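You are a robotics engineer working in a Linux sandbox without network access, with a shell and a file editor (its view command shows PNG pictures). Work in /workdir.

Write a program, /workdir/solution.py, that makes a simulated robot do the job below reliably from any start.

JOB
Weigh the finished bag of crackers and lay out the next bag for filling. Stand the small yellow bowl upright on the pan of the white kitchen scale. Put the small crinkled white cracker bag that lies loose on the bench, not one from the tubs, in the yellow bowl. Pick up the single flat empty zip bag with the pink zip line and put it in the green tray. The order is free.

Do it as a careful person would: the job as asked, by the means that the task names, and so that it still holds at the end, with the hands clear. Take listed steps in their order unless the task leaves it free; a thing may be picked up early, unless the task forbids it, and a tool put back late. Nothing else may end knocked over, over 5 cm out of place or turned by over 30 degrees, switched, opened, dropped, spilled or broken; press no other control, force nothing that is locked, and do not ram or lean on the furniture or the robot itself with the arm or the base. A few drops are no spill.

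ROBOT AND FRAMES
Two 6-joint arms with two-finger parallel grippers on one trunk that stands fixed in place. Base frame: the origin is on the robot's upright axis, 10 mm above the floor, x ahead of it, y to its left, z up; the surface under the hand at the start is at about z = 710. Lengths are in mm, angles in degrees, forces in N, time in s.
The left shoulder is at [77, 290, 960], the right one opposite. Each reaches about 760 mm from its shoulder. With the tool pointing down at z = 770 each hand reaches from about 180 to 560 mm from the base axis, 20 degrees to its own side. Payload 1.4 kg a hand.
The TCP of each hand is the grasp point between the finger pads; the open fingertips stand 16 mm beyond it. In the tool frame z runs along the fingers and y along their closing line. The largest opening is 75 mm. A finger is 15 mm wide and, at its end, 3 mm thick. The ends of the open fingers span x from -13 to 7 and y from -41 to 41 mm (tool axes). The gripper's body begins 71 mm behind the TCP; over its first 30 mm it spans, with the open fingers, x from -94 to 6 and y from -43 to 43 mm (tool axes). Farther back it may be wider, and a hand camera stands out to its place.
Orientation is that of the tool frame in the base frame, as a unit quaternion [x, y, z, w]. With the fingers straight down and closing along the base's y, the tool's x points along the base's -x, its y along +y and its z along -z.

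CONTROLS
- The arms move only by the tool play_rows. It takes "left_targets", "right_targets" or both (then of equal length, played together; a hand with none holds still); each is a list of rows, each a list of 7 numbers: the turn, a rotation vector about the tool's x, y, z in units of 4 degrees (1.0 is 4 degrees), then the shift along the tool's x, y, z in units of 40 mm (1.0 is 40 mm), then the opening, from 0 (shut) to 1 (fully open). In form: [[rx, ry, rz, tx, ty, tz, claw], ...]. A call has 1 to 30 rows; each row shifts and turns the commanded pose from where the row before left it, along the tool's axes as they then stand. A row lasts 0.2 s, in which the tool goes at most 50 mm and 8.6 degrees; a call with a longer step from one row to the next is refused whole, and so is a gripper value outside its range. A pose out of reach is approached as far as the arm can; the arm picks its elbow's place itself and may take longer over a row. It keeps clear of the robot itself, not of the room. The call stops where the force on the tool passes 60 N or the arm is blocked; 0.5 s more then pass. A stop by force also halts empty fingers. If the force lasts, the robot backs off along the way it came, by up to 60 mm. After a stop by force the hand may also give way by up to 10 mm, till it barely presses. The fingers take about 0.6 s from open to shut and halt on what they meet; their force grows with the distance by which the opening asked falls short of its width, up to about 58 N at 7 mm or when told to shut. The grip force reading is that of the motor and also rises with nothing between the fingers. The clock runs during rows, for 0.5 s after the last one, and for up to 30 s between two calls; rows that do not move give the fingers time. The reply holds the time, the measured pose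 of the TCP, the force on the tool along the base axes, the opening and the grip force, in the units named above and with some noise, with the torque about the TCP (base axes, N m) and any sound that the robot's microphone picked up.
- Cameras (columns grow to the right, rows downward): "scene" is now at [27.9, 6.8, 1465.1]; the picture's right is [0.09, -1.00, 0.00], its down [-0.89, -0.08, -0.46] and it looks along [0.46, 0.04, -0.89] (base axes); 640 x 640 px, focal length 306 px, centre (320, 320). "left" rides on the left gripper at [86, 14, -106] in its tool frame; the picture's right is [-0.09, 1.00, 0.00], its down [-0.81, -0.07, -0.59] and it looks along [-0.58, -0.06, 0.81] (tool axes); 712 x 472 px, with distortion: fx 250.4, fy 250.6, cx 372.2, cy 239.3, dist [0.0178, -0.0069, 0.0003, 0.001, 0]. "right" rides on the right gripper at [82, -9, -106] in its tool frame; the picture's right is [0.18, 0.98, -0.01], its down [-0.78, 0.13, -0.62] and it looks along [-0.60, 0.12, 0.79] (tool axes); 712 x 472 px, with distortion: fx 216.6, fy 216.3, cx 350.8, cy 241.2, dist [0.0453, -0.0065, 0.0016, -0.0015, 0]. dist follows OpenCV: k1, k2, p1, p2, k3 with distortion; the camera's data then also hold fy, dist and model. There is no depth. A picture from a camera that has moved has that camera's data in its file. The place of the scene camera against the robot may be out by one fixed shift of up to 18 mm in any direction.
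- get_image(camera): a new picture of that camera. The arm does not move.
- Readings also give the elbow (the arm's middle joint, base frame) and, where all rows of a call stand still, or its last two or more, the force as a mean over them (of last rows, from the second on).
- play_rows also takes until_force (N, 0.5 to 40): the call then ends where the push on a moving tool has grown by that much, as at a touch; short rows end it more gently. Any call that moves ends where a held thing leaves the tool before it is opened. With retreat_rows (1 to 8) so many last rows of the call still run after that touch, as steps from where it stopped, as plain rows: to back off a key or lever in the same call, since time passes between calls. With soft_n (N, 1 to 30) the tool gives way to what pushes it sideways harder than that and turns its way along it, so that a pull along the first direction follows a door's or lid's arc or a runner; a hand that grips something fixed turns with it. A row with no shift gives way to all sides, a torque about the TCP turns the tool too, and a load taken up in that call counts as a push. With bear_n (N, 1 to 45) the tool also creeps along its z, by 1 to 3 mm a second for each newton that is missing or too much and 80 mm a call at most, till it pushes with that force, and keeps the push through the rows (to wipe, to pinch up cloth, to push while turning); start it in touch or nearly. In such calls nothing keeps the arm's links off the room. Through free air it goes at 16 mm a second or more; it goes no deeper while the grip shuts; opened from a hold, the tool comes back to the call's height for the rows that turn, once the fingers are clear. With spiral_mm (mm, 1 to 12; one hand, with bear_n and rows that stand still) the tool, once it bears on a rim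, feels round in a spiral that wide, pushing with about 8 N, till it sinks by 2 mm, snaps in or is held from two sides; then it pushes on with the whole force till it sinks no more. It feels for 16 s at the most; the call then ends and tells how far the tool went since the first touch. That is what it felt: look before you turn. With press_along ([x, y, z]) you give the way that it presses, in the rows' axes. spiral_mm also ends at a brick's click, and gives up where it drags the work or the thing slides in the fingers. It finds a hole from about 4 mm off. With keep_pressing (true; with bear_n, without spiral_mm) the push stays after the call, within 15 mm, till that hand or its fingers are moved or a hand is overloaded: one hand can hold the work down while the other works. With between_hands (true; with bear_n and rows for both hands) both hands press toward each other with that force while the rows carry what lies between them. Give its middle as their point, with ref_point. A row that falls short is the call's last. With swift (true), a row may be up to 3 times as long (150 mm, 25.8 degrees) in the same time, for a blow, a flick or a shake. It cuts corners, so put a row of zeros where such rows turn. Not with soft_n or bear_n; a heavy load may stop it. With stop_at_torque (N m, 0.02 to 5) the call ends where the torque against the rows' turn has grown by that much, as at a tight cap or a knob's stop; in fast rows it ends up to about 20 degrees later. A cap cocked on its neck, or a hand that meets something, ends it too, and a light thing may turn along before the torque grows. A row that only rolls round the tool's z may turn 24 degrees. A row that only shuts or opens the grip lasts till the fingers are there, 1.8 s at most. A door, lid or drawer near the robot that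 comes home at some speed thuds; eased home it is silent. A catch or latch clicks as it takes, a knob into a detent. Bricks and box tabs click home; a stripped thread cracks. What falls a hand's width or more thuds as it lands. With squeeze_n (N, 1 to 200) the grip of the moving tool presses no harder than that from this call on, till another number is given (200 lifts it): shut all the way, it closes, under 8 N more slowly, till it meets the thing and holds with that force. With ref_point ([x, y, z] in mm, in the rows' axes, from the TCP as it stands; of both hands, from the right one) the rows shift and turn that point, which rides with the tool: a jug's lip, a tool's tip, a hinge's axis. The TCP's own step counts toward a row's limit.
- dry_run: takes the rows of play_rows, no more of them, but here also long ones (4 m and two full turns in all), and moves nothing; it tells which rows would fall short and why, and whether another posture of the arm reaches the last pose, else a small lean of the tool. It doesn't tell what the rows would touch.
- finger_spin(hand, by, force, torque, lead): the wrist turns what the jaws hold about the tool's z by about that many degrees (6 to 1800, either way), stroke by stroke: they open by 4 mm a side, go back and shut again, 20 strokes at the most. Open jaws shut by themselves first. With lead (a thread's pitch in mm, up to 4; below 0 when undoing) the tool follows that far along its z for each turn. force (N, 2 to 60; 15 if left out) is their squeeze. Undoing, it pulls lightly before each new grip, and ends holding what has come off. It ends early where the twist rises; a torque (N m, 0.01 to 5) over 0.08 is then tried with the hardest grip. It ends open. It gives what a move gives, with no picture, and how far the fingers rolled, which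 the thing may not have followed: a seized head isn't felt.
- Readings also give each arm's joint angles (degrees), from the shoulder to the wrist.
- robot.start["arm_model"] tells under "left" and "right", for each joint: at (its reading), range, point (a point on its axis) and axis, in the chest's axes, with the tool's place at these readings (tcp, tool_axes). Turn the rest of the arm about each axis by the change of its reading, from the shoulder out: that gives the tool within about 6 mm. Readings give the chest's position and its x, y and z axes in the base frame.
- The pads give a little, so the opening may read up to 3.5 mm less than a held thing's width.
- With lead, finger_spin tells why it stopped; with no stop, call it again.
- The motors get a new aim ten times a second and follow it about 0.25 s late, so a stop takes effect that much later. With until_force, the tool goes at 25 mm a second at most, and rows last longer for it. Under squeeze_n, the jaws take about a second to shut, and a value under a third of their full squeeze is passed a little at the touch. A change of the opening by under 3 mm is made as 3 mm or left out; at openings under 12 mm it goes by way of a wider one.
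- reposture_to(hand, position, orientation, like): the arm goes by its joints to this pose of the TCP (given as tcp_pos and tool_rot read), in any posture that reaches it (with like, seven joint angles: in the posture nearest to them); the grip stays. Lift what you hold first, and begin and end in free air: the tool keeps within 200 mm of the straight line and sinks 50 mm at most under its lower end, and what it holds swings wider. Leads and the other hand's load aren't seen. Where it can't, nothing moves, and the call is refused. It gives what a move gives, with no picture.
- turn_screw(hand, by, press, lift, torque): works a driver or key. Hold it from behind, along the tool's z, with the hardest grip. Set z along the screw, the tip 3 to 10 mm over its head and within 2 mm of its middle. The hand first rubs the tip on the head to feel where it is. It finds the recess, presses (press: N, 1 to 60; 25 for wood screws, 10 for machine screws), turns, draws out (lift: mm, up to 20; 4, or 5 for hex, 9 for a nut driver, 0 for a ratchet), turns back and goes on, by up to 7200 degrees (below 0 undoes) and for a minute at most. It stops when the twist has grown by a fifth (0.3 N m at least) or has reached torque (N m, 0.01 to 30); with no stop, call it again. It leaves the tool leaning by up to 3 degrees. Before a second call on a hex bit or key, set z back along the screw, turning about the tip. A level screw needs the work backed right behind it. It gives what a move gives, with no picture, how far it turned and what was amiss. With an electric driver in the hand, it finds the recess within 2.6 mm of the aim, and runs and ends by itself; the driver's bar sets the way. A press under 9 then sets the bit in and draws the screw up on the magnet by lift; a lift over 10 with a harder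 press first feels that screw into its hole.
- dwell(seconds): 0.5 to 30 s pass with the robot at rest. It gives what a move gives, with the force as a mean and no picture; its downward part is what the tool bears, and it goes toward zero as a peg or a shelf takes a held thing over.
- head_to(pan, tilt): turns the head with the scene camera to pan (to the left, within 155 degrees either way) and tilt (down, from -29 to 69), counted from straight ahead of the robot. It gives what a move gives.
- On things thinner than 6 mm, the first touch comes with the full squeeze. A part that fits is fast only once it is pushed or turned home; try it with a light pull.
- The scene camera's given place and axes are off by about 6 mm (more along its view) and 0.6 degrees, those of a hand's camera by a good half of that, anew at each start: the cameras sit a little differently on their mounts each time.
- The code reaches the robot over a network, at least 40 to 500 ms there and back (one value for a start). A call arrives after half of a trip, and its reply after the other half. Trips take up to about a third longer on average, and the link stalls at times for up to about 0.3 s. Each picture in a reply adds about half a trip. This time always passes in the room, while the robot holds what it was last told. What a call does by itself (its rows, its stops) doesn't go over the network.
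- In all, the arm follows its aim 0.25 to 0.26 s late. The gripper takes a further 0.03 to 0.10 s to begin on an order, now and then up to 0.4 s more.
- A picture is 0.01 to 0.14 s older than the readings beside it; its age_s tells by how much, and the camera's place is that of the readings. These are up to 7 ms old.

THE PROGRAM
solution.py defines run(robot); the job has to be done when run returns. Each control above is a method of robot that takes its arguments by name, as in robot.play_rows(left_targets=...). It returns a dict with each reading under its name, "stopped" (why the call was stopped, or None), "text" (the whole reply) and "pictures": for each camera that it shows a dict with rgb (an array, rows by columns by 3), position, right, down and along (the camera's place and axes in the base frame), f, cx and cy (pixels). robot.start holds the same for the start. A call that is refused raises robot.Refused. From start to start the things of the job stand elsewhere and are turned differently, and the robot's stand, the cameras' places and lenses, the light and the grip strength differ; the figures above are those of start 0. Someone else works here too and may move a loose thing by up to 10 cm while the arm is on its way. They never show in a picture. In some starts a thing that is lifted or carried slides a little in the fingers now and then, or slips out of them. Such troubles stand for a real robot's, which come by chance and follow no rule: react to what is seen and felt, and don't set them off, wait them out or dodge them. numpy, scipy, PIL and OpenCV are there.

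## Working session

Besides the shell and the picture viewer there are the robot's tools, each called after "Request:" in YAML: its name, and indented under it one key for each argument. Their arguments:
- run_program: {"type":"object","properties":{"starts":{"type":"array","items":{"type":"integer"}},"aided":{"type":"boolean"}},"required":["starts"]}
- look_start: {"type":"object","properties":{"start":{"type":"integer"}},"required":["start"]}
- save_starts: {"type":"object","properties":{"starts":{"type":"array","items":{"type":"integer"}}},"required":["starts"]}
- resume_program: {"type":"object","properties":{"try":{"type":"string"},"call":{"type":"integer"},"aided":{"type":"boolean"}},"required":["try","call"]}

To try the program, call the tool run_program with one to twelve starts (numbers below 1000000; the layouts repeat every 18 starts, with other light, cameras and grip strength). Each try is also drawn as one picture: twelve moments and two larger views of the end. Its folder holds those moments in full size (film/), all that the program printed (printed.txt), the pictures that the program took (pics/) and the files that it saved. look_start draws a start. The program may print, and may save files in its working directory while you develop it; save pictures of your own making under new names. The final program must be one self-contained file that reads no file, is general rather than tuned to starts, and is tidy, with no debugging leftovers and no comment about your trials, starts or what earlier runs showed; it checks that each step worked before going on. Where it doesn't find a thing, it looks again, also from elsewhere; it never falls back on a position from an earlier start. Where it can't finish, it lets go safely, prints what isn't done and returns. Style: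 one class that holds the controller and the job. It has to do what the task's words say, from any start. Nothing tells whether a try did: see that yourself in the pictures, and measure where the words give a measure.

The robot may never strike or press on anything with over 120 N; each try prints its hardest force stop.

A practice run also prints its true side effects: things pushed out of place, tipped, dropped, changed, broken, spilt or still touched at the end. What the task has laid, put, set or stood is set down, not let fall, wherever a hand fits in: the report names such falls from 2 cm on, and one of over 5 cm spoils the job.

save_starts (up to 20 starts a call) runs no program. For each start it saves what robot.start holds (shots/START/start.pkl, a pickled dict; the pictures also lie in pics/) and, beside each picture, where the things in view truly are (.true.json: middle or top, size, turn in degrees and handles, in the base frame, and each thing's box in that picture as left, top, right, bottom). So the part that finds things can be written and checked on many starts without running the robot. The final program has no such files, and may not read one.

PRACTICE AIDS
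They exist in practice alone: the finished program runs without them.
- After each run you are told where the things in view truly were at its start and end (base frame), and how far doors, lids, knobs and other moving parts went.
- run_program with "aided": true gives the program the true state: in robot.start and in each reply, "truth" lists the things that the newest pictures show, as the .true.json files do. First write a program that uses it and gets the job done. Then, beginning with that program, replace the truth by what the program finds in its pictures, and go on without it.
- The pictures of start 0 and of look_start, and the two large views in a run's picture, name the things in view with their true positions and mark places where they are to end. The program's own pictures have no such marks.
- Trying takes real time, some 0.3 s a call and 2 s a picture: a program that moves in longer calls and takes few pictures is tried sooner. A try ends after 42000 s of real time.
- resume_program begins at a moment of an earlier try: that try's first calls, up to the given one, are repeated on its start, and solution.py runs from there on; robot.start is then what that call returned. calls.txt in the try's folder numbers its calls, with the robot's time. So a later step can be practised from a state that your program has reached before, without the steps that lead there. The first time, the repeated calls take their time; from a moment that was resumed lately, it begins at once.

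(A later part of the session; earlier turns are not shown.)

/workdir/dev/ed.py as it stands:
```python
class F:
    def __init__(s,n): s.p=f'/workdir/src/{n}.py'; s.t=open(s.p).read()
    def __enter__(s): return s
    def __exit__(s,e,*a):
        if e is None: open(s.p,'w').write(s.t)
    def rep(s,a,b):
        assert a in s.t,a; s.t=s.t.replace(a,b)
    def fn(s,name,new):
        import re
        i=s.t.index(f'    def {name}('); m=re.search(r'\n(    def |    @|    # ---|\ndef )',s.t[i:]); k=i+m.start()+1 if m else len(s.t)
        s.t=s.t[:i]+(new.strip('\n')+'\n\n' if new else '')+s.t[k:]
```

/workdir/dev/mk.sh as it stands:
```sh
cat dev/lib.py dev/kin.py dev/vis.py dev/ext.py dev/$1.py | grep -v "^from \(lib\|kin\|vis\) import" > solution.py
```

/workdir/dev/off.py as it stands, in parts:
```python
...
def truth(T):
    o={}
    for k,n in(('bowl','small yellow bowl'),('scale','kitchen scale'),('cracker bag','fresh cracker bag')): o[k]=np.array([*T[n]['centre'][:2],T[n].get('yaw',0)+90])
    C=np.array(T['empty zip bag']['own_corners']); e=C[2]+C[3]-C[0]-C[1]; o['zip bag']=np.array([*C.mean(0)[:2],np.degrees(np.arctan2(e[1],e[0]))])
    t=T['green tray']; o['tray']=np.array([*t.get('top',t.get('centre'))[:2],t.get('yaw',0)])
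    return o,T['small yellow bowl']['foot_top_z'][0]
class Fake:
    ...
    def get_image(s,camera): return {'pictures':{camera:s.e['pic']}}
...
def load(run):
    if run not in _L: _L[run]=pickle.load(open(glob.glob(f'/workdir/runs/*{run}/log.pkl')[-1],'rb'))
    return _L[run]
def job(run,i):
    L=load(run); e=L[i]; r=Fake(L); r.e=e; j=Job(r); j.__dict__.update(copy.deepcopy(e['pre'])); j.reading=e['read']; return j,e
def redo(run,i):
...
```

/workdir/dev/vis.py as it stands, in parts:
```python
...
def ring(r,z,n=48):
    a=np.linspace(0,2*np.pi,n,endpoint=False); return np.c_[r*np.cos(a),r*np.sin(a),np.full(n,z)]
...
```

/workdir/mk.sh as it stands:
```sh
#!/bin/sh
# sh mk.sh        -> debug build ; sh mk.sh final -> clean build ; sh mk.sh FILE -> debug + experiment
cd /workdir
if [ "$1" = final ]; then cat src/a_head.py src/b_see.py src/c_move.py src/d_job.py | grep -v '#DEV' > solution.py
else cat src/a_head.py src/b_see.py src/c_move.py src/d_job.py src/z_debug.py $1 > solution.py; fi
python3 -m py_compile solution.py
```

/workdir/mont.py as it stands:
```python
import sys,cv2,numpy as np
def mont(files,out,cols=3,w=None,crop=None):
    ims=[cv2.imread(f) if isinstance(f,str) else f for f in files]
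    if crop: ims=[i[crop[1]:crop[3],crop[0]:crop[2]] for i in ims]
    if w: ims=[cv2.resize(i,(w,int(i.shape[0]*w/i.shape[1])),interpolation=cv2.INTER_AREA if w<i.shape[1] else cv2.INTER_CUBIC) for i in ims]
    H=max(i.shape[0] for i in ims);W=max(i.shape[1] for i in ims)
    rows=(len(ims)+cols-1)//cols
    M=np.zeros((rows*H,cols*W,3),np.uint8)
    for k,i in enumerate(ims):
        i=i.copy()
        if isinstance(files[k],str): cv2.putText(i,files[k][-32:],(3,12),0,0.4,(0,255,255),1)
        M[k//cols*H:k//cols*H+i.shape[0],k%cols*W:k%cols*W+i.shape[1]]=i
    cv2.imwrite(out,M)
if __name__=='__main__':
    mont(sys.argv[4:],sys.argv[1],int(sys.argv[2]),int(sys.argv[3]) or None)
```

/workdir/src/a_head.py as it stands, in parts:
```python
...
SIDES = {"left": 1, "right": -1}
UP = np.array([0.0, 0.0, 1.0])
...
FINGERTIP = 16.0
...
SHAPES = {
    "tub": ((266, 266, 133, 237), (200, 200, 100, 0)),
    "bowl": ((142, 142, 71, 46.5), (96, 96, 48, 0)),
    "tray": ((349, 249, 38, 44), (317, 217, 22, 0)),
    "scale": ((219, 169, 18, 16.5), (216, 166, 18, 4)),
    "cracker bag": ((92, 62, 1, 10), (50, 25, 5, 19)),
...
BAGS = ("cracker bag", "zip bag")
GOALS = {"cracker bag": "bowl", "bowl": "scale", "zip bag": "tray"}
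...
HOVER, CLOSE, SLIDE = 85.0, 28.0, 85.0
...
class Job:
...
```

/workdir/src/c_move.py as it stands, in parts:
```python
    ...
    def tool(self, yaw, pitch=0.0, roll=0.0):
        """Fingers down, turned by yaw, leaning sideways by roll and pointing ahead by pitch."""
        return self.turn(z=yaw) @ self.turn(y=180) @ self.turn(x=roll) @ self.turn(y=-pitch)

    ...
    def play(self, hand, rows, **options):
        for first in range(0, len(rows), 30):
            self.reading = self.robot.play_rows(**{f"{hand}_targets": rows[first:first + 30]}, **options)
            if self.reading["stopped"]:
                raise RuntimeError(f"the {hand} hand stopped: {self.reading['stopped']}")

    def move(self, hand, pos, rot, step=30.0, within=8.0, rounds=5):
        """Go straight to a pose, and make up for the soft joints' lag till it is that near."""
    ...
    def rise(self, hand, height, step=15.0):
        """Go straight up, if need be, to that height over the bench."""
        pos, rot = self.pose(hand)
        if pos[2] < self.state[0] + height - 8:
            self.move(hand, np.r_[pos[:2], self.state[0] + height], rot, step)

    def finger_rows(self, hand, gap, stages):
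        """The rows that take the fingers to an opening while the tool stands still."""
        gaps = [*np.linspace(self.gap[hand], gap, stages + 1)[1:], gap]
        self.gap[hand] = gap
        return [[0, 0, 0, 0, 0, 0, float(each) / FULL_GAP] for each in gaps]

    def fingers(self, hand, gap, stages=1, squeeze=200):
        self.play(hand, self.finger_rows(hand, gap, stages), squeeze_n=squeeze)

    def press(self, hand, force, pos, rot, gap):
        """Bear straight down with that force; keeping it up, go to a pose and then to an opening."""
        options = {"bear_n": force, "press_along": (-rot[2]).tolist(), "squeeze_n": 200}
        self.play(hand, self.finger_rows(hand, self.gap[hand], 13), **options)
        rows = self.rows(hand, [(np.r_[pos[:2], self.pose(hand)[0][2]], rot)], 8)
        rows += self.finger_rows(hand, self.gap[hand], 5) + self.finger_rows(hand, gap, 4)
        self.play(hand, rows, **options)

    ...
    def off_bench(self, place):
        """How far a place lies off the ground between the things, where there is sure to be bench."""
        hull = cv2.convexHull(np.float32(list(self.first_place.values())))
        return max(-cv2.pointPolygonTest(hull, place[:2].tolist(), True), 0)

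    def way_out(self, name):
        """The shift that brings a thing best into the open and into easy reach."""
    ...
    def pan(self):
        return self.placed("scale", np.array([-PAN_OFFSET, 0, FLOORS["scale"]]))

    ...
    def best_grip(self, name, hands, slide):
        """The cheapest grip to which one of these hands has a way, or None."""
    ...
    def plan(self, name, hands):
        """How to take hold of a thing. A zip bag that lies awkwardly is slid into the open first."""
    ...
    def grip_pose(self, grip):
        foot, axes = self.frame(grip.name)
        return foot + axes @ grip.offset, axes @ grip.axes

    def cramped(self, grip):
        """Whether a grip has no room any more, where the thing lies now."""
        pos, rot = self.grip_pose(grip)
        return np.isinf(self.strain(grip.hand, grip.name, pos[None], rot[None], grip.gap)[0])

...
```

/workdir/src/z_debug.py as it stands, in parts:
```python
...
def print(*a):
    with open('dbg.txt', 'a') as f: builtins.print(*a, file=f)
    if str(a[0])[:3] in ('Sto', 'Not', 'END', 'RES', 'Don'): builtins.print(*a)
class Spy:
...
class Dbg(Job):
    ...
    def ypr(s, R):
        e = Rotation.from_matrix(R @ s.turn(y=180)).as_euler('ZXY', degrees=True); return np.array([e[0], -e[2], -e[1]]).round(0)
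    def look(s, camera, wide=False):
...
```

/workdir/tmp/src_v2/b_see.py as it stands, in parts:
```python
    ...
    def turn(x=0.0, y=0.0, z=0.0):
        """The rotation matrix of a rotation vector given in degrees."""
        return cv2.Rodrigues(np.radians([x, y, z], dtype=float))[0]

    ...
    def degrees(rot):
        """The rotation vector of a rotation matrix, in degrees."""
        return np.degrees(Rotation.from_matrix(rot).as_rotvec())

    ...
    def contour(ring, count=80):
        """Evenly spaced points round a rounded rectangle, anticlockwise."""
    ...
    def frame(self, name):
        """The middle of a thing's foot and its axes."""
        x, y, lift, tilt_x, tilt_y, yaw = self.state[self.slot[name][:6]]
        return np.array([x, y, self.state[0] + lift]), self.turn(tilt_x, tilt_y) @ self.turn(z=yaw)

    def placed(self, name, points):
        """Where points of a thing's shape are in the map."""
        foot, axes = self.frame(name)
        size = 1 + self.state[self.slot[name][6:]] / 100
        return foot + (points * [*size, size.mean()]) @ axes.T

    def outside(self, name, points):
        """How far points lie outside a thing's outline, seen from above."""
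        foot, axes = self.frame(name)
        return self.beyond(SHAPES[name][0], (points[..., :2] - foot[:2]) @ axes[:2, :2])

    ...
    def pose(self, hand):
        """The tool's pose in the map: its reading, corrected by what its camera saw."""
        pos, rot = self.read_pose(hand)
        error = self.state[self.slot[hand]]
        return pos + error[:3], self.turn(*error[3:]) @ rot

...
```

```bash
cd /workdir && sed -n 100,112p runs/021_start25/calls.txt | tr '\n' ';'; ls dev src; cat > dev/xbase.py <<'E'

import copy
def restore(robot, run, i):
    L = pickle.load(open(f'/workdir/runs/{run}/log.pkl', 'rb'))
    j = Dbg(Spy(robot)); j.__dict__.update(copy.deepcopy(L[i]['pre'])); j.n = 0; j.reading = L[i]['read']
    return j
def zt(j, tag, cam='right'):
    r = j.robot.get_image(camera=cam); cv2.imwrite(f'x{j.n:03d}.jpg', r['pictures'][cam]['rgb'][130:330, 220:480, ::-1]); j.n += 1
    C = np.array(j.robot.truth['empty zip bag']['own_corners']); p, R = j.pose('right')
    print('RES', tag, 'bag', C.mean(0), 'yaw %.0f' % np.degrees(np.arctan2(*(C[2] + C[3] - C[0] - C[1])[1::-1])), 'tip', p + R @ [5, 0, 16] - j.state[0] * UP, j.ypr(R), 'g', j.reading['right_finger_gap'], np.round(j.reading['right_wrist_force']))
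E
cat dev/xbase.py > tmp/x1.py; cat >> tmp/x1.py <<'E'
def run(robot):
    j = restore(robot, '021_start25', 25); h = 'right'; j.look(h)
    rot = j.tool(-90, 20); g = SimpleNamespace(hand=h, name='zip bag', offset=np.array([-11, 11.8, 17.7]), axes=rot, gap=28.)
    pos, rot = j.grip_pose(g)
    j.move(h, pos + 5 * UP, rot, step=8, within=1.5, rounds=4); zt(j, 'above')
    o = {"bear_n": 7, "press_along": (-rot[2]).tolist(), "squeeze_n": 200}
    j.play(h, j.finger_rows(h, 28, 13), **o); zt(j, 'borne')
    rows = j.rows(h, [(np.r_[pos[:2], j.pose(h)[0][2]], rot)], 8) + j.finger_rows(h, 28, 5)
    j.play(h, rows, **o); zt(j, 'corrected')
    j.play(h, j.finger_rows(h, 28, 3) + j.finger_rows(h, 0, 4), **o); zt(j, 'shut')
    missed, j.gap[h] = j.pose(h)[0], 28
    j.move(h, missed - CLOSE * rot[:, 2], rot, step=8, within=4); zt(j, 'back')
E
sh mk.sh tmp/x1.py
```

```text
100 167.9 s dry_run;101 171.7 s play_rows;102 171.9 s get_image;103 173.9 s dry_run;104 175.1 s play_rows;105 175.4 s get_image;106 178.3 s play_rows;107 181.9 s play_rows;108 190.5 s play_rows;109 192.0 s play_rows;110 193.6 s play_rows;111 195.0 s play_rows;112 195.2 s get_image;dev:
e1.py
e2.py
e3.py
e4.py
e5.py
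e6.py
ed.py
ext.py
kin.py
lib.py
mk.sh
moved.py
off.py
s1.py
show.py
sm.sh
vis.py
vs.py
x1.py
x2.py

src:
a_head.py
b_see.py
c_move.py
d_job.py
z_debug.py
```

Request:
resume_program:
  try: "021_start25"
  call: 104
  aided: true

```text
start 25: the program ran to its end; ended at 198 s after 13 calls; force stops 0; side effects: none; picture: runs/022_start25/film.png
truly, at the start (base frame, mm): small yellow bowl middle [379.0, 104.0, 742.0], turned -88.0 degrees; kitchen scale pan top [551.0, 192.0, 736.0], turned 28.0 degrees; fresh cracker bag middle [500.0, -50.0, 728.0], turned 65.0 degrees; weighing bowl top [379.0, 104.0, 722.0], turned -88.0 degrees; empty zip bag middle [531.0, -181.0, 719.0], its own corners [[489.0, -220.0, 719.0], [549.0, -235.0, 719.0], [572.0, -146.0, 719.0], [512.0, -131.0, 719.0]], 100% lying open; green tray top [635.0, -373.0, 722.0], turned -51.0 degrees; hanging edge of the table cloth middle [488.0, -327.0, 661.0], its own corners [[349.0, -158.0, 499.0], [633.0, -509.0, 673.0], [634.0, -508.0, 699.0], [342.0, -145.0, 699.0]], 37% lying open; mixed cracker bag middle [661.0, -68.0, 899.0], turned 9.0 degrees; mixed cracker bag middle [629.0, -10.0, 871.0], turned -91.0 degrees; mixed cracker bag middle [668.0, -87.0, 859.0], turned 147.0 degrees; mixed cracker bag middle [666.0, 3.0, 916.0], turned 103.0 degrees; mixed cracker bag middle [650.0, -56.0, 767.0], turned -54.0 degrees; mixed cracker bag middle [706.0, -29.0, 905.0], turned -48.0 degrees; mixed cracker bag middle [695.0, -48.0, 833.0], turned 31.0 degrees; mixed cracker bag middle [647.0, 63.0, 884.0], turned -127.0 degrees; mixed cracker bag middle [735.0, -107.0, 903.0], turned 9.0 degrees
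truly, at the end (base frame, mm): small yellow bowl middle [549.0, 191.0, 760.0], turned -110.0 degrees; kitchen scale pan top [551.0, 192.0, 736.0], turned 28.0 degrees; fresh cracker bag middle [549.0, 195.0, 753.0]; weighing bowl top [549.0, 191.0, 740.0], turned -110.0 degrees; empty zip bag middle [487.0, -120.0, 721.0], its own corners [[451.0, -154.0, 723.0], [506.0, -168.0, 726.0], [523.0, -84.0, 720.0], [462.0, -75.0, 721.0]], 94% lying open; green tray top [635.0, -373.0, 722.0], turned -51.0 degrees; mixed cracker bag middle [650.0, -56.0, 767.0], turned -54.0 degrees; mixed cracker bag middle [648.0, 5.0, 752.0], turned 9.0 degrees; mixed cracker bag middle [629.0, -10.0, 871.0], turned -91.0 degrees; hanging edge of the table cloth middle [488.0, -327.0, 661.0], its own corners [[349.0, -158.0, 499.0], [633.0, -509.0, 673.0], [634.0, -508.0, 699.0], [342.0, -145.0, 699.0]], 37% lying open; mixed cracker bag middle [668.0, -87.0, 859.0], turned 147.0 degrees; mixed cracker bag middle [661.0, -68.0, 899.0], turned 9.0 degrees; mixed cracker bag middle [644.0, 46.0, 819.0], turned -134.0 degrees; mixed cracker bag middle [695.0, -48.0, 833.0], turned 31.0 degrees; mixed cracker bag middle [693.0, -18.0, 793.0], turned 170.0 degrees; mixed cracker bag middle [698.0, 23.0, 770.0], turned 32.0 degrees
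truly, parts that move: kitchen scale tare button slides from 0 (shut) to 2 (open) mm: -0 at the start, -0 to -0 on the way, -0 at the end
RES above bag [ 503.5 -108.8  719.2] yaw 75 tip [ 491.5 -117.8    5.7] [-15.  20.   0.] g 27.9 [-6. -1.  2.]
RES borne bag [ 508.  -106.5  720. ] yaw 77 tip [ 498.4 -115.5    0.4] [-15.  21.  -0.] g 28.2 [-6. -2.  9.]
RES corrected bag [ 508.5 -106.5  720. ] yaw 78 tip [ 498.4 -115.6    0.3] [-15.  21.  -0.] g 27.9 [-5. -2.  9.]
RES shut bag [ 513.2 -104.5  728.8] yaw 72 tip [ 502.3 -116.3    0.1] [-15.  22.  -1.] g 1.1 [-3. -1.  9.]
RES back bag [ 485.5 -120.2  722.5] yaw 80 tip [ 490.4 -113.8   26.5] [-15.  20.   0.] g 28.2 [ 7.  4. -3.]
```

```bash
cd /workdir && cat > dev/xs.py <<'E'
import sys,glob,cv2,numpy as np
f=sorted(glob.glob(f'/workdir/runs/{sys.argv[1]}*/x*.jpg')); c=int(sys.argv[2]); im=[cv2.resize(cv2.imread(x),None,fx=1.4,fy=1.4) for x in f]
while len(im)%c: im.append(im[0]*0)
cv2.imwrite('/workdir/tmp/a.png',np.vstack([np.hstack(im[k:k+c]) for k in range(0,len(im),c)]))
E
python3 dev/xs.py 022 5
```

```text
(no output)
```

View /workdir/tmp/a.png

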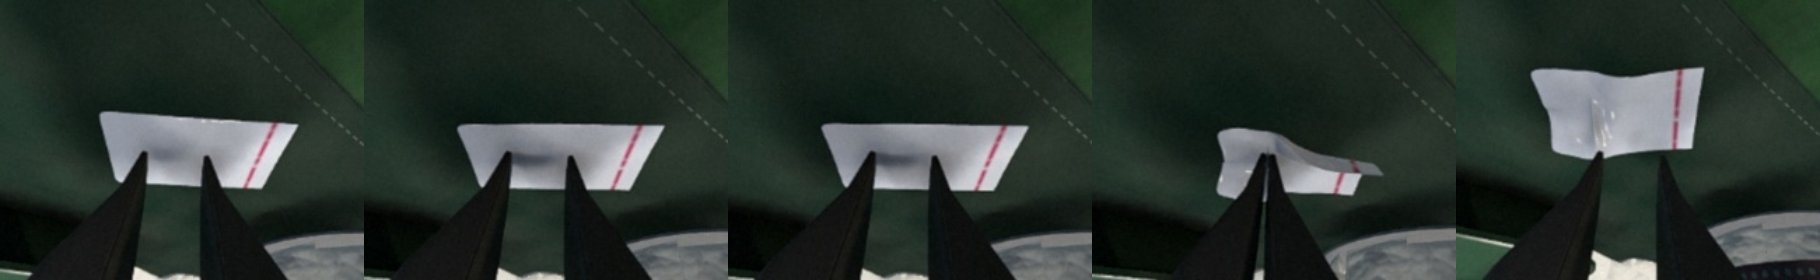

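```bash
cd /workdir && cat dev/xbase.py > tmp/x1.py; cat >> tmp/x1.py <<'E'
def run(robot):
    j = restore(robot, '021_start25', 25); h = 'right'; j.look(h)
    rot = j.tool(-90, 20); g = SimpleNamespace(hand=h, name='zip bag', offset=np.array([-11, 11.8, 17.7]), axes=rot, gap=28.)
    def lk(tag):
        v = j.look(h); p, R = j.pose(h); print('RES  e', j.state[j.slot[h]], np.sqrt(np.diag(j.cov))[j.slot[h]][3:], v.seen, 'push %.1f' % ((j.grip_pose(g)[0] - p) @ R[:, 1])); zt(j, tag)
    for roll in (6, -6):
        g.axes = j.tool(-90, 20) @ j.turn(x=roll); pos, rot = j.grip_pose(g); j.gap[h] = 28
        j.move(h, pos + 12 * UP, rot, step=8, within=4)
        j.move(h, pos + 5 * UP, rot, step=8, within=1.5, rounds=4); lk('above')
        o = {"bear_n": 7, "press_along": (-rot[2]).tolist(), "squeeze_n": 200}
        j.play(h, j.finger_rows(h, 28, 13), **o); lk('borne')
        j.play(h, j.finger_rows(h, 28, 5) + j.finger_rows(h, 0, 4), **o); lk('shut')
        j.rise(h, 42, 8); lk('up')
E
sh mk.sh tmp/x1.py
```

```text
(no output)
```

Request:
resume_program:
  try: "021_start25"
  call: 104
  aided: true

```text
start 25: the program ran to its end; ended at 230 s after 34 calls; force stops 0; side effects: none; picture: runs/023_start25/film.png
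truly, at the start (base frame, mm): small yellow bowl middle [379.0, 104.0, 742.0], turned -88.0 degrees; kitchen scale pan top [551.0, 192.0, 736.0], turned 28.0 degrees; fresh cracker bag middle [500.0, -50.0, 728.0], turned 65.0 degrees; weighing bowl top [379.0, 104.0, 722.0], turned -88.0 degrees; empty zip bag middle [531.0, -181.0, 719.0], its own corners [[489.0, -220.0, 719.0], [549.0, -235.0, 719.0], [572.0, -146.0, 719.0], [512.0, -131.0, 719.0]], 100% lying open; green tray top [635.0, -373.0, 722.0], turned -51.0 degrees; hanging edge of the table cloth middle [488.0, -327.0, 661.0], its own corners [[349.0, -158.0, 499.0], [633.0, -509.0, 673.0], [634.0, -508.0, 699.0], [342.0, -145.0, 699.0]], 37% lying open; mixed cracker bag middle [661.0, -68.0, 899.0], turned 9.0 degrees; mixed cracker bag middle [629.0, -10.0, 871.0], turned -91.0 degrees; mixed cracker bag middle [668.0, -87.0, 859.0], turned 147.0 degrees; mixed cracker bag middle [666.0, 3.0, 916.0], turned 103.0 degrees; mixed cracker bag middle [650.0, -56.0, 767.0], turned -54.0 degrees; mixed cracker bag middle [706.0, -29.0, 905.0], turned -48.0 degrees; mixed cracker bag middle [695.0, -48.0, 833.0], turned 31.0 degrees; mixed cracker bag middle [647.0, 63.0, 884.0], turned -127.0 degrees; mixed cracker bag middle [735.0, -107.0, 903.0], turned 9.0 degrees
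truly, at the end (base frame, mm): small yellow bowl middle [549.0, 191.0, 760.0], turned -110.0 degrees; kitchen scale pan top [551.0, 192.0, 736.0], turned 28.0 degrees; fresh cracker bag middle [549.0, 195.0, 753.0]; weighing bowl top [549.0, 191.0, 740.0], turned -110.0 degrees; empty zip bag middle [502.0, -110.0, 719.0], its own corners [[457.0, -144.0, 719.0], [515.0, -165.0, 720.0], [546.0, -79.0, 719.0], [488.0, -57.0, 719.0]], 100% lying open; green tray top [635.0, -373.0, 722.0], turned -51.0 degrees; mixed cracker bag middle [650.0, -56.0, 767.0], turned -54.0 degrees; mixed cracker bag middle [635.0, -24.0, 821.0], turned -75.0 degrees; hanging edge of the table cloth middle [488.0, -327.0, 661.0], its own corners [[349.0, -158.0, 499.0], [633.0, -509.0, 673.0], [634.0, -508.0, 699.0], [342.0, -145.0, 699.0]], 37% lying open; mixed cracker bag middle [648.0, 5.0, 752.0], turned 9.0 degrees; mixed cracker bag middle [668.0, -87.0, 859.0], turned 147.0 degrees; mixed cracker bag middle [629.0, -10.0, 871.0], turned -91.0 degrees; mixed cracker bag middle [706.0, -93.0, 768.0], turned -10.0 degrees; mixed cracker bag middle [661.0, -68.0, 899.0], turned 9.0 degrees; mixed cracker bag middle [695.0, -48.0, 833.0], turned 31.0 degrees; mixed cracker bag middle [644.0, 46.0, 819.0], turned -134.0 degrees
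RES  e [-0.9 -1.3  2.1  1.  -2.2 -2.5] [0.3 0.5 0.6] ['scale', 'zip bag'] push 2.8
RES above bag [ 503.5 -109.   719.2] yaw 76 tip [ 493.2 -122.7    5.3] [-17.  20.   6.] g 27.9 [-4. -3.  2.]
RES  e [-1.7 -1.6  2.7  1.1 -2.4 -2.6] [0.3 0.4 0.6] ['scale', 'zip bag'] push 2.9
RES borne bag [ 507.8 -106.8  719.5] yaw 75 tip [ 496.3 -120.9    2. ] [-17.  21.   5.] g 27.7 [-5. -2.  9.]
RES  e [-2.  -1.   3.3  1.  -2.7 -2.4] [0.3 0.4 0.6] ['scale', 'zip bag'] push -11.3
RES shut bag [ 511.  -116.   719.8] yaw 73 tip [ 504.3 -116.6    1. ] [-17.  23.   4.] g 0.0 [-6. -2. 10.]
RES  e [-1.7 -0.8  1.9  1.  -2.4 -2.2] [0.3 0.4 0.7] ['scale', 'zip bag'] push -19.7
RES up bag [ 498.5 -121.8  719.2] yaw 76 tip [ 504.8 -116.1   25.4] [-17.  23.   4.] g 0.0 [ 5.  3. -2.]
RES  e [-2.3 -1.1  4.5  0.9 -2.2 -2.2] [0.3 0.5 0.7] ['scale', 'zip bag'] push 0.1
RES above bag [ 498.5 -121.8  719.2] yaw 76 tip [ 484.9 -130.6    7.1] [-12.  20.  -5.] g 27.9 [-4. -1.  2.]
RES  e [-3.2 -1.5  5.2  0.9 -2.4 -2.3] [0.3 0.4 0.8] ['scale', 'zip bag'] push 0.6
RES borne bag [ 504.2 -119.   720. ] yaw 76 tip [ 489.7 -128.5    2.7] [-12.  21.  -6.] g 27.9 [-4. -0.  8.]
RES  e [-3.6 -2.   6.   0.8 -2.5 -2.2] [0.3 0.4 0.8] ['scale', 'zip bag'] push 15.4
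RES shut bag [ 511.5 -105.2  720.8] yaw 75 tip [ 492.9 -128.9    1.5] [-12.  21.  -6.] g 0.0 [-4. -2.  8.]
RES  e [-3.2 -1.9  4.8  0.9 -2.2 -2.2] [0.3 0.4 0.8] ['bowl', 'scale', 'zip bag'] push 6.3
RES up bag [ 501.5 -111.2  719.2] yaw 70 tip [ 493.4 -128.6   25.1] [-12.  21.  -6.] g 0.0 [ 2.  1. -2.]
```

```bash
cd /workdir && python3 - <<'E'
import sys; sys.path.insert(0,'dev')
from ed import F
with F('d_job') as f:
    a=f.t.index("            missed, self.gap[hand]"); b=f.t.index('        raise RuntimeError(f"the {grip.name} could not be pinched")')
    f.t=f.t[:a]+'''            if grip.name in self.look(hand).seen:
                pushed = (self.grip_pose(grip)[0] - self.pose(hand)[0]) @ rot[:, 1]
                grip.axes = grip.axes @ self.turn(x=np.clip(pushed / 5, -2.5, 2.5))
            self.rise(hand, CLOSE + FINGERTIP, step=8)
            self.fingers(hand, grip.gap)
            if grip.name not in self.look(hand).seen or self.cramped(grip):
                break
'''+f.t[b:]
    f.rep('''        """Lower the load till it rests, open the fingers and draw them back along themselves."""''','''        """Lower the load till it rests, and let it go."""''')
    f.rep('''        """Open the fingers and draw them back along themselves."""''','''        """Open the fingers and draw them out; from a flat bag they go straight up, not to drag it."""''')
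    f.rep("self.move(hand, pos - 45 * rot[:, 2], rot, step=8, within=12)",'self.move(hand, pos + 45 * (UP if name == "zip bag" else -rot[:, 2]), rot, step=8, within=12)')
E
tail -12 runs/021_start26/dbg.txt | cut -c1-140; tail -16 runs/021_start26/calls.txt | tr '\n' ';'; python3 - <<'E'
import pickle
print(pickle.load(open('/workdir/runs/021_start26/log.pkl','rb'))[-1]['truth']['empty zip bag'])
E
```

```text
  mv r [ 605. -280.   89.] [-0. 22. -0.] x1 err [ 4.8 -0.1  2.2] [-0.1 -0.5  0.1] F[6. 1. 1.] g1.3
242 LOOK 33 scene z720 e[2.1 3.  4.6 0.3 0.1 0.2] bo(554,261,-85 h18 t0,0) tu(721,53,-91) sc(564,250,-43) tr(636,-319,-50) cr(555,264,70 h27
242 LOOK 34 right z720 e[-0.4 -1.2 -0.4  1.3  1.1  0.6]
  mv r [ 605. -281.   59.] [-0. 22. -0.] x1 err [0.1 0.1 4.5] [-0.  -0.4  0.2] F[ 2. -0.  2.] g1.3
  mv r [ 605. -281.   29.] [-0. 22. -0.] x1 err [-1.2  0.6 -0.5] [0.1 0.2 0.2] F[2. 1. 1.] g1.3
  press 5 50.0 [-0. 22. -0.] [11.5  1.2 -8.4] z 20.3 [ 0. 24. -0.] [-3.3, 0.5, 7.0] g 50.0
  fingers 50.0 50.0 0.1
  mv r [ 597. -279.   61.] [ 0. 24. -0.] x2 err [-5.7 -0.6 -3.4] [ 0.1  1.1 -0.3] F[11.  1. -3.] g50.0
  mv r [ 591. -280.  105.] [ 0. 23. -0.] x1 err [0.8 0.6 0.2] [ 0.  -0.2 -0. ] F[-0. -0. -2.] g50.0
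  mv r [ 270. -460.  280.] [-0.  0. -0.] x1 err [1.3 1.5 0.7] [ 0.5 -0.3 -0.1] F[ 2.  0. -1.] g50.0
272 LOOK 35 scene z720 e[2.  3.3 4.5 0.2 0.1 0.2] bo(554,261,-85 h18 t0,0) tu(721,53,-91) sc(564,250,-43) tr(636,-319,-50) cr(555,264,70 h27
END time 271.8 calls 141
126 240.0 s dry_run;127 242.3 s play_rows;128 242.8 s get_image;129 246.1 s get_image;130 247.9 s dry_run;131 249.7 s play_rows;132 251.8 s play_rows;133 255.6 s play_rows;134 259.4 s play_rows;135 261.3 s play_rows;136 263.4 s play_rows;137 265.7 s play_rows;138 267.5 s play_rows;139 268.0 s dry_run;140 271.8 s play_rows;141 272.2 s get_image;{'name': 'empty zip bag', 'centre': [580.0, -298.0, 726.0], 'corners': [[616.0, -271.0, 725.0], [556.0, -258.0, 727.0], [542.0, -326.0, 725.0], [600.0, -340.0, 729.0]], 'top_z': 742.0, 'own_corners': [[542.0, -326.0, 725.0], [600.0, -340.0, 729.0], [616.0, -271.0, 725.0], [556.0, -258.0, 727.0]], 'lies_open': 0.81}
```

```bash
cd /workdir && sed -i "s/np.round(j.reading\['right_wrist_force'\]))/np.round(j.reading['right_wrist_force']), 'open', j.robot.truth['empty zip bag']['lies_open'], j.robot.truth['empty zip bag']['top_z'])/" dev/xbase.py && cat dev/xbase.py > tmp/x1.py; cat >> tmp/x1.py <<'E'
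def run(robot):
    j = restore(robot, '021_start26', 34); h = 'right'; j.reading = robot.start
    pos, rot = np.array([605, -281, 29 + j.state[0]]), j.tool(0, 22); zt(j, 'above')
    j.press(h, 7, pos, rot, 0); zt(j, 'borne')
    o = {"bear_n": 7, "press_along": (-rot[2]).tolist(), "squeeze_n": 200}
    j.play(h, j.finger_rows(h, 0, 3) + j.finger_rows(h, 18, 3), **o); zt(j, '18')
    j.play(h, j.finger_rows(h, 18, 8) + j.finger_rows(h, 40, 4), **o); zt(j, '40')
    j.play(h, j.finger_rows(h, 40, 3) + j.finger_rows(h, 65, 4), **o); zt(j, '65')
    j.rise(h, 65, 8); zt(j, 'up')
E
sh mk.sh tmp/x1.py
```

```text
(no output)
```

Request:
resume_program:
  try: "021_start26"
  call: 132
  aided: true

```text
start 26: the program ran to its end; ended at 280 s after 14 calls; force stops 0; side effects: none; picture: runs/024_start26/film.png
truly, at the start (base frame, mm): small yellow bowl middle [308.0, 131.0, 743.0], turned 148.0 degrees; kitchen scale pan top [549.0, 262.0, 737.0], turned 48.0 degrees; fresh cracker bag middle [388.0, -46.0, 729.0], turned 118.0 degrees; weighing bowl top [308.0, 131.0, 723.0], turned 148.0 degrees; empty zip bag middle [528.0, -129.0, 720.0], its own corners [[487.0, -168.0, 720.0], [546.0, -182.0, 720.0], [568.0, -93.0, 719.0], [508.0, -79.0, 719.0]], 100% lying open; green tray top [634.0, -319.0, 723.0], turned -50.0 degrees; mixed cracker bag middle [641.0, 118.0, 885.0], turned -127.0 degrees; kitchen scale middle [562.0, 250.0, 728.0], turned 48.0 degrees; mixed cracker bag middle [623.0, 44.0, 872.0], turned -90.0 degrees; mixed cracker bag middle [638.0, 101.0, 820.0], turned -133.0 degrees; mixed cracker bag middle [660.0, 57.0, 917.0], turned 104.0 degrees; mixed cracker bag middle [684.0, 79.0, 907.0], turned -141.0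 degrees; mixed cracker bag middle [704.0, 146.0, 907.0], turned -160.0 degrees; mixed cracker bag middle [694.0, 148.0, 850.0], turned -173.0 degrees; mixed cracker bag middle [656.0, -13.0, 899.0], turned 10.0 degrees; hanging edge of the table cloth middle [487.0, -275.0, 661.0], its own corners [[346.0, -108.0, 500.0], [636.0, -455.0, 673.0], [636.0, -454.0, 699.0], [338.0, -96.0, 699.0]], 37% lying open
truly, at the end (base frame, mm): small yellow bowl middle [553.0, 261.0, 761.0], turned 166.0 degrees; kitchen scale pan top [549.0, 262.0, 737.0], turned 48.0 degrees; fresh cracker bag middle [549.0, 257.0, 756.0]; weighing bowl top [553.0, 261.0, 741.0], turned 166.0 degrees; empty zip bag middle [600.0, -305.0, 727.0], its own corners [[564.0, -334.0, 729.0], [620.0, -346.0, 736.0], [634.0, -276.0, 726.0], [575.0, -267.0, 730.0]], 77% lying open; green tray top [635.0, -319.0, 723.0], turned -50.0 degrees; green tray middle [635.0, -319.0, 741.0], turned -50.0 degrees; banded zip bag bundle middle [749.0, -156.0, 752.0], turned -29.0 degrees; hanging edge of the table cloth middle [487.0, -275.0, 661.0], its own corners [[346.0, -108.0, 500.0], [636.0, -455.0, 673.0], [636.0, -454.0, 699.0], [338.0, -96.0, 699.0]], 37% lying open; small zip bag pack middle [795.0, -135.0, 730.0], turned -44.0 degrees; mixed cracker bag middle [702.0, -38.0, 769.0], turned -10.0 degrees; mixed cracker bag middle [664.0, -33.0, 859.0], turned 148.0 degrees; mixed cracker bag middle [734.0, -33.0, 814.0], turned -168.0 degrees; white cracker bag middle [888.0, -205.0, 785.0], turned -104.0 degrees; mixed cracker bag middle [730.0, -51.0, 903.0], turned 10.0 degrees; mixed cracker bag middle [645.0, -2.0, 768.0], turned -53.0 degrees
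truly, parts that move: kitchen scale tare button slides from 0 (shut) to 2 (open) mm: -0 at the start, -0 to -0 on the way, -0 at the end
RES above bag [ 602.  -277.5  728.8] yaw 76 tip [ 605.4 -280.1   11.9] [ 0. 22. -0.] g 1.3 [3. 1. 1.] open 0.71 751.0
RES borne bag [ 617.5 -277.8  728.8] yaw 81 tip [ 619.6 -279.5    2.6] [ 0. 24. -0.] g 1.3 [-4.  1. 10.] open 0.74 743.0
RES 18 bag [ 621.2 -279.8  734.5] yaw 86 tip [ 622.6 -278.6    2.4] [ 0. 25. -1.] g 17.8 [-5. -0. 10.] open 0.71 743.0
RES 40 bag [ 624.5 -290.   731.5] yaw 84 tip [ 625.3 -278.1    2.6] [ 0. 26. -0.] g 39.5 [-5. -0.  9.] open 0.76 742.0
RES 65 bag [ 627.2 -303.   731.5] yaw 84 tip [ 627.2 -277.4    2.9] [ 0. 26. -1.] g 65.1 [-6.  0. 10.] open 0.76 743.0
RES up bag [ 598.2 -305.8  730.2] yaw 80 tip [ 626.4 -278.    46.6] [ 0. 26. -0.] g 65.1 [ 3.  1. -3.] open 0.77 742.0
```

```bash
cd /workdir && python3 dev/xs.py 024 6
```

```text
(no output)
```

View /workdir/tmp/a.png

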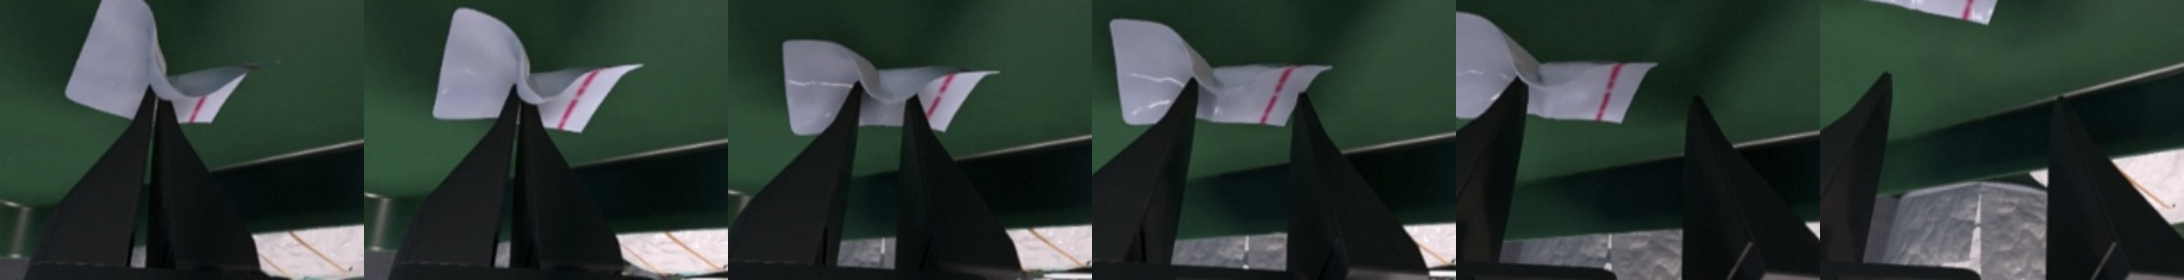

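```bash
cd /workdir && sh mk.sh
cat > tmp/mc.py <<'E'
import sys,json; sys.path.insert(0,'/workdir/dev')
from off import *
Job.reaches=lambda *a:True
rng=np.random.default_rng(int(sys.argv[1]))
def free(j,n):
    e=j.placed(n,j.contour(SHAPES[n][0]))
    for o in j.known-{n}:
        lim=-33 if o=='tub' else -16 if o=='tray' and n in BAGS else -20 if 'bowl' in (n,o) and (n in BAGS or o in BAGS) else 0
        if j.outside(o,e).min()<lim+3 or j.outside(n,j.frame(o)[0])<0: return False
    return j.off_bench(j.frame(n)[0])<100
def shove(j,n):
    s=j.slot[n]; old=j.state.copy()
    for _ in range(100):
        j.state[:]=old; a=rng.uniform(0,6.28); d=rng.uniform(50,100); j.state[s[:2]]+=d*np.array([np.cos(a),np.sin(a)]); j.state[s[5]]+=rng.uniform(-20,20)
        if free(j,n): return
    j.state[:]=old
for run in sys.argv[2:]:
    out=[]
    for n,steps in (('bowl',('cracker bag','bowl')),)*3+(('cracker bag',('cracker bag',)),)*3+(('zip bag',('zip bag',)),)*2+(('scale',('bowl',)),):
        j,e=job(run,0); j.look('scene',True); shove(j,n); r=[]
        for s in steps:
            try: g=j.plan(s,SIDES); r.append(f"{g.hand[0]}{'S'*g.slide}{g.cost:.0f}")
            except RuntimeError: r.append(f"NONE({s[:2]} {j.state[j.slot[n][[0,1,5]]].round()})")
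        out.append(n[:2]+':'+','.join(r))
    print(run[-2:],' '.join(out),flush=True)
E
export OMP_NUM_THREADS=1; (timeout 570 python3 tmp/mc.py 1 020_start18 020_start19 020_start22 020_start23 021_start24 021_start25 021_start26 021_start27 > tmp/1.txt 2>&1 & timeout 570 python3 tmp/mc.py 2 021_start28 021_start29 018_start30 021_start31 021_start32 021_start33 021_start34 021_start35 017_start21 > tmp/2.txt 2>&1; wait); cat tmp/1.txt tmp/2.txt
```

```text
18 bo:l3,l1 bo:l1,l1 bo:l1,l1 cr:r13 cr:r9 cr:l1 zi:r3 zi:lS4 sc:l1
19 bo:l1,l1 bo:l1,l1 bo:l1,l1 cr:NONE(cr [444.  50. -66.]) cr:NONE(cr [509. -17. -61.]) cr:l6 zi:rS4 zi:lS4 sc:l1
22 bo:r2,l1 bo:l3,l1 bo:r1,l1 cr:l5 cr:l2 cr:r6 zi:r9 zi:r8 sc:l1
23 bo:l1,l1 bo:l1,l1 bo:l1,l1 cr:l1 cr:l1 cr:l2 zi:r5 zi:lS3 sc:l1
24 bo:l1,l1 bo:l1,l1 bo:l1,l1 cr:l1 cr:l1 cr:r2 zi:rS3 zi:rS3 sc:l1
25 bo:l7,l1 bo:l7,l1 bo:l8,l1 cr:l2 cr:NONE(cr [520.  26. -27.]) cr:NONE(cr [591. -64. -32.]) zi:rS4 zi:rS5 sc:l1
26 bo:r3,l2 bo:r2,l1 bo:r2,l1 cr:r1 cr:r1 cr:l1 zi:r3 zi:r6 sc:l1
27 bo:r3,l1 bo:r7,l1 bo:r1,l1 cr:r1 cr:r2 cr:r1 zi:r6 zi:rS3 sc:l1
28 bo:l1,l1 bo:l1,l1 bo:l1,l1 cr:l3 cr:r4 cr:l1 zi:r4 zi:lS3 sc:l1
29 bo:l12,l2 bo:l1,l1 bo:l3,l1 cr:l11 cr:l1 cr:l1 zi:lS4 zi:r6 sc:l1
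30 bo:l2,l1 bo:r1,l1 bo:l2,l1 cr:r2 cr:r1 cr:r1 zi:r5 zi:rS3 sc:l1
31 bo:l1,l1 bo:l2,l1 bo:l1,l1 cr:l5 cr:l2 cr:l2 zi:lS2 zi:rS2 sc:l1
32 bo:l4,l1 bo:l4,l1 bo:r8,l1 cr:NONE(cr [475. -22.   4.]) cr:r3 cr:l2 zi:r6 zi:rS2 sc:l1
33 bo:r8,l1 bo:NONE(cr [190. 172. -81.]),l2 bo:r13,l2 cr:r1 cr:r1 cr:l1 zi:r1 zi:r4 sc:l1
34 bo:r4,l2 bo:r2,l1 bo:r4,l1 cr:r1 cr:r3 cr:r1 zi:r7 zi:rS4 sc:l1
35 bo:l2,l1 bo:l1,l1 bo:l1,l1 cr:l1 cr:l4 cr:l1 zi:lS3 zi:lS3 sc:l1
21 bo:NONE(cr [161.  70. -70.]),l2 bo:NONE(cr [197. 161. -86.]),l2 bo:r19,l2 cr:NONE(cr [493.  -7. -66.]) cr:l14 cr:l7 zi:lS4 zi:r4 sc:l1
```

```bash
cd /workdir && python3 - <<'E'
import sys; sys.path.insert(0,'dev')
from ed import F
with F('a_head') as f:
    f.rep("self.slid = False","self.slid = set()")
    f.rep("FULL_GAP = 75.0\n","BOTH_REACH = np.array([400.0, 0.0])  # the middle of the room that both hands reach\nFULL_GAP = 75.0\n")
with F('c_move') as f:
    f.rep('''        if slide:
            for along''','''        if slide:
            top = max(ring[3] for ring in SHAPES[name])
            for along''')
    f.rep('''abs(roll) / 30
                yield cost, [along, across, 1]''','''abs(roll) / 30
                yield cost, [along, across, top]''')
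    f.rep("            return min(room, 90) - abs(foot[0] + way[0] - 400) / 4 - 3 * self.off_bench(foot + way)",
"""            far = np.linalg.norm((foot + way)[:2] - BOTH_REACH)
            return min(room, 90) - far / 4 - 3 * self.off_bench(foot + way)""")
    f.fn('plan','''
    def plan(self, name, hands):
        """How to take hold of a thing. A bag that lies awkwardly is slid into the open first."""
        grip = self.best_grip(name, hands, slide=False)
        awkward = not grip or grip.awkward and name == "zip bag" and name not in self.slid
        if awkward and name in BAGS:
            grip = self.best_grip(name, hands, slide=True) or grip
        if not grip:
            raise RuntimeError(f"no hand has a clear way to take the {name} to the {GOALS[name]}")
        return grip
''')
with F('d_job') as f:
    f.rep("6 if self.slid else 3","6 if grip.name in self.slid else 3"); f.rep("self.slid = True","self.slid.add(grip.name)")
    f.rep("Draw a flat bag","Draw a bag")
E
cat > tmp/mc2.py <<'E'
import sys,json; sys.path.insert(0,'/workdir/dev')
from off import *
Job.reaches=lambda *a:True
C='cracker bag'
for run,n,p in [('020_start19',C,(444,50,-66)),('020_start19',C,(509,-17,-61)),('021_start25',C,(520,26,-27)),('021_start25',C,(591,-64,-32)),('021_start32',C,(475,-22,4)),('021_start33','bowl',(190,172,-81)),('017_start21','bowl',(161,70,-70)),('017_start21','bowl',(197,161,-86)),('017_start21',C,(493,-7,-66))][int(sys.argv[1])::2]:
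    j,e=job(run,0); j.slid=set(); j.look('scene',True); j.state[j.slot[n][[0,1,5]]]=p; r=[]
    for _ in range(4):
        try: g=j.plan(C,SIDES); r.append(f"{g.hand[0]}{'S'*g.slide}{g.cost:.0f}")
        except RuntimeError: r.append('NONE'); break
        if not g.slide: break
        w=j.way_out(C); j.state[j.slot[C][:2]]+=w[:2]; r.append(str(w[:2].round())+str({o[:2]:int(j.outside(o,j.frame(C)[0])) for o in j.known-{C} if j.outside(o,j.frame(C)[0])<90}))
    print(run,*r,flush=True)
E
sed -i "s/j.reading=e\['read'\]; return j,e/j.reading=e['read']; j.slid=j.slid if isinstance(j.slid,set) else set(); return j,e/" dev/off.py
export OMP_NUM_THREADS=1; (python3 tmp/mc2.py 0 > tmp/1.txt 2>&1 & python3 tmp/mc2.py 1 > tmp/2.txt 2>&1; wait); cat tmp/1.txt tmp/2.txt
```

```text
020_start19 lS2 [-22. -82.]{'zi': 61} l1
021_start25 lS2 [-43. -74.]{'zi': 85} l2
021_start32 lS2 [-85.   0.]{} l2
017_start21 lS2 [-60.  60.]{} lS2 [ 82. -22.]{'zi': 89} lS2 [-82. -22.]{} rS2 [74. 42.]{}
017_start21 lS2 [-85.   0.]{} l6
020_start19 lS4 [-82.  22.]{} l3
021_start25 lS6 [-82.  22.]{'zi': 82} l10
021_start33 rS1 [43. 74.]{'zi': 89} rS1 [22. 82.]{'sc': 88} rS1 [-22. -82.]{'zi': 89} rS1 [22. 82.]{'sc': 88}
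017_start21 lS2 [-60.  60.]{} lS2 [ 82. -22.]{'zi': 89} lS2 [-82. -22.]{} rS2 [74. 42.]{}
```

```bash
cd /workdir && python3 - <<'E'
import sys; sys.path.insert(0,'dev')
from ed import F
with F('a_head') as f: f.rep("MOST_TRIES = 6","MOST_TRIES = 8")
with F('c_move') as f:
    f.fn('plan','''
    def plan(self, name, hands):
        """How to take hold of a thing. A bag that lies awkwardly is slid into the open first.

        The cracker bag waits with that till the bowl has had its turn, as the trouble may lie there.
        """
        grip = self.best_grip(name, hands, slide=False)
        awkward = {"zip bag": not grip or grip.awkward and name not in self.slid,
                   "cracker bag": not grip and "bowl" in self.handled}
        if awkward.get(name):
            grip = self.best_grip(name, hands, slide=True) or grip
        if not grip:
            raise RuntimeError(f"no hand has a clear way to take the {name} to the {GOALS[name]}")
        return grip
''')
with F('d_job') as f: f.rep("tries[other] // 3","tries[other] // 2")
E
cat > tmp/mc2.py <<'E'
import sys,json; sys.path.insert(0,'/workdir/dev')
from off import *
Job.reaches=lambda *a:True
C='cracker bag'
for run in '020_start18 020_start19 020_start22 020_start23 021_start24 021_start25 021_start26 021_start27 021_start28 021_start29 018_start30 021_start31 021_start32 021_start33 021_start34 021_start35 017_start21'.split()[int(sys.argv[1])::2]:
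    j,e=job(run,0); j.look('scene',True); j.state[j.slot['bowl'][:3]]=*j.pan()[:2],18; j.handled.add('bowl'); r=[]
    for _ in range(4):
        try: g=j.plan(C,SIDES); r.append(f"{g.hand[0]}{'S'*g.slide}{g.cost:.0f}")
        except RuntimeError: r.append('NONE'); break
        if not g.slide: break
        w=j.way_out(C); j.state[j.slot[C][:2]]+=w[:2]; r.append(str(w[:2].round()))
    print(run[-2:],*r,end=' | ',flush=True)
E
export OMP_NUM_THREADS=1; (python3 tmp/mc2.py 0 > tmp/1.txt 2>&1 & python3 tmp/mc2.py 1 > tmp/2.txt 2>&1; wait); cat tmp/1.txt tmp/2.txt
cat > tmp/x2.py <<'E'

_bg = Dbg.best_grip
def best_grip(s, name, hands, slide):
    if name == 'cracker bag' and not slide and name not in s.slid: return None
    return _bg(s, name, hands, slide)
Dbg.best_grip = best_grip
E
sh mk.sh tmp/x2.py
```

```text
18 l1 | 22 l5 | 24 l1 | 26 l2 | 28 l2 | 30 l1 | 32 l3 | 34 l7 | 21 l2 | 19 l2 | 23 l2 | 25 l6 | 27 l3 | 29 l1 | 31 l2 | 33 l2 | 35 l2 | 
```

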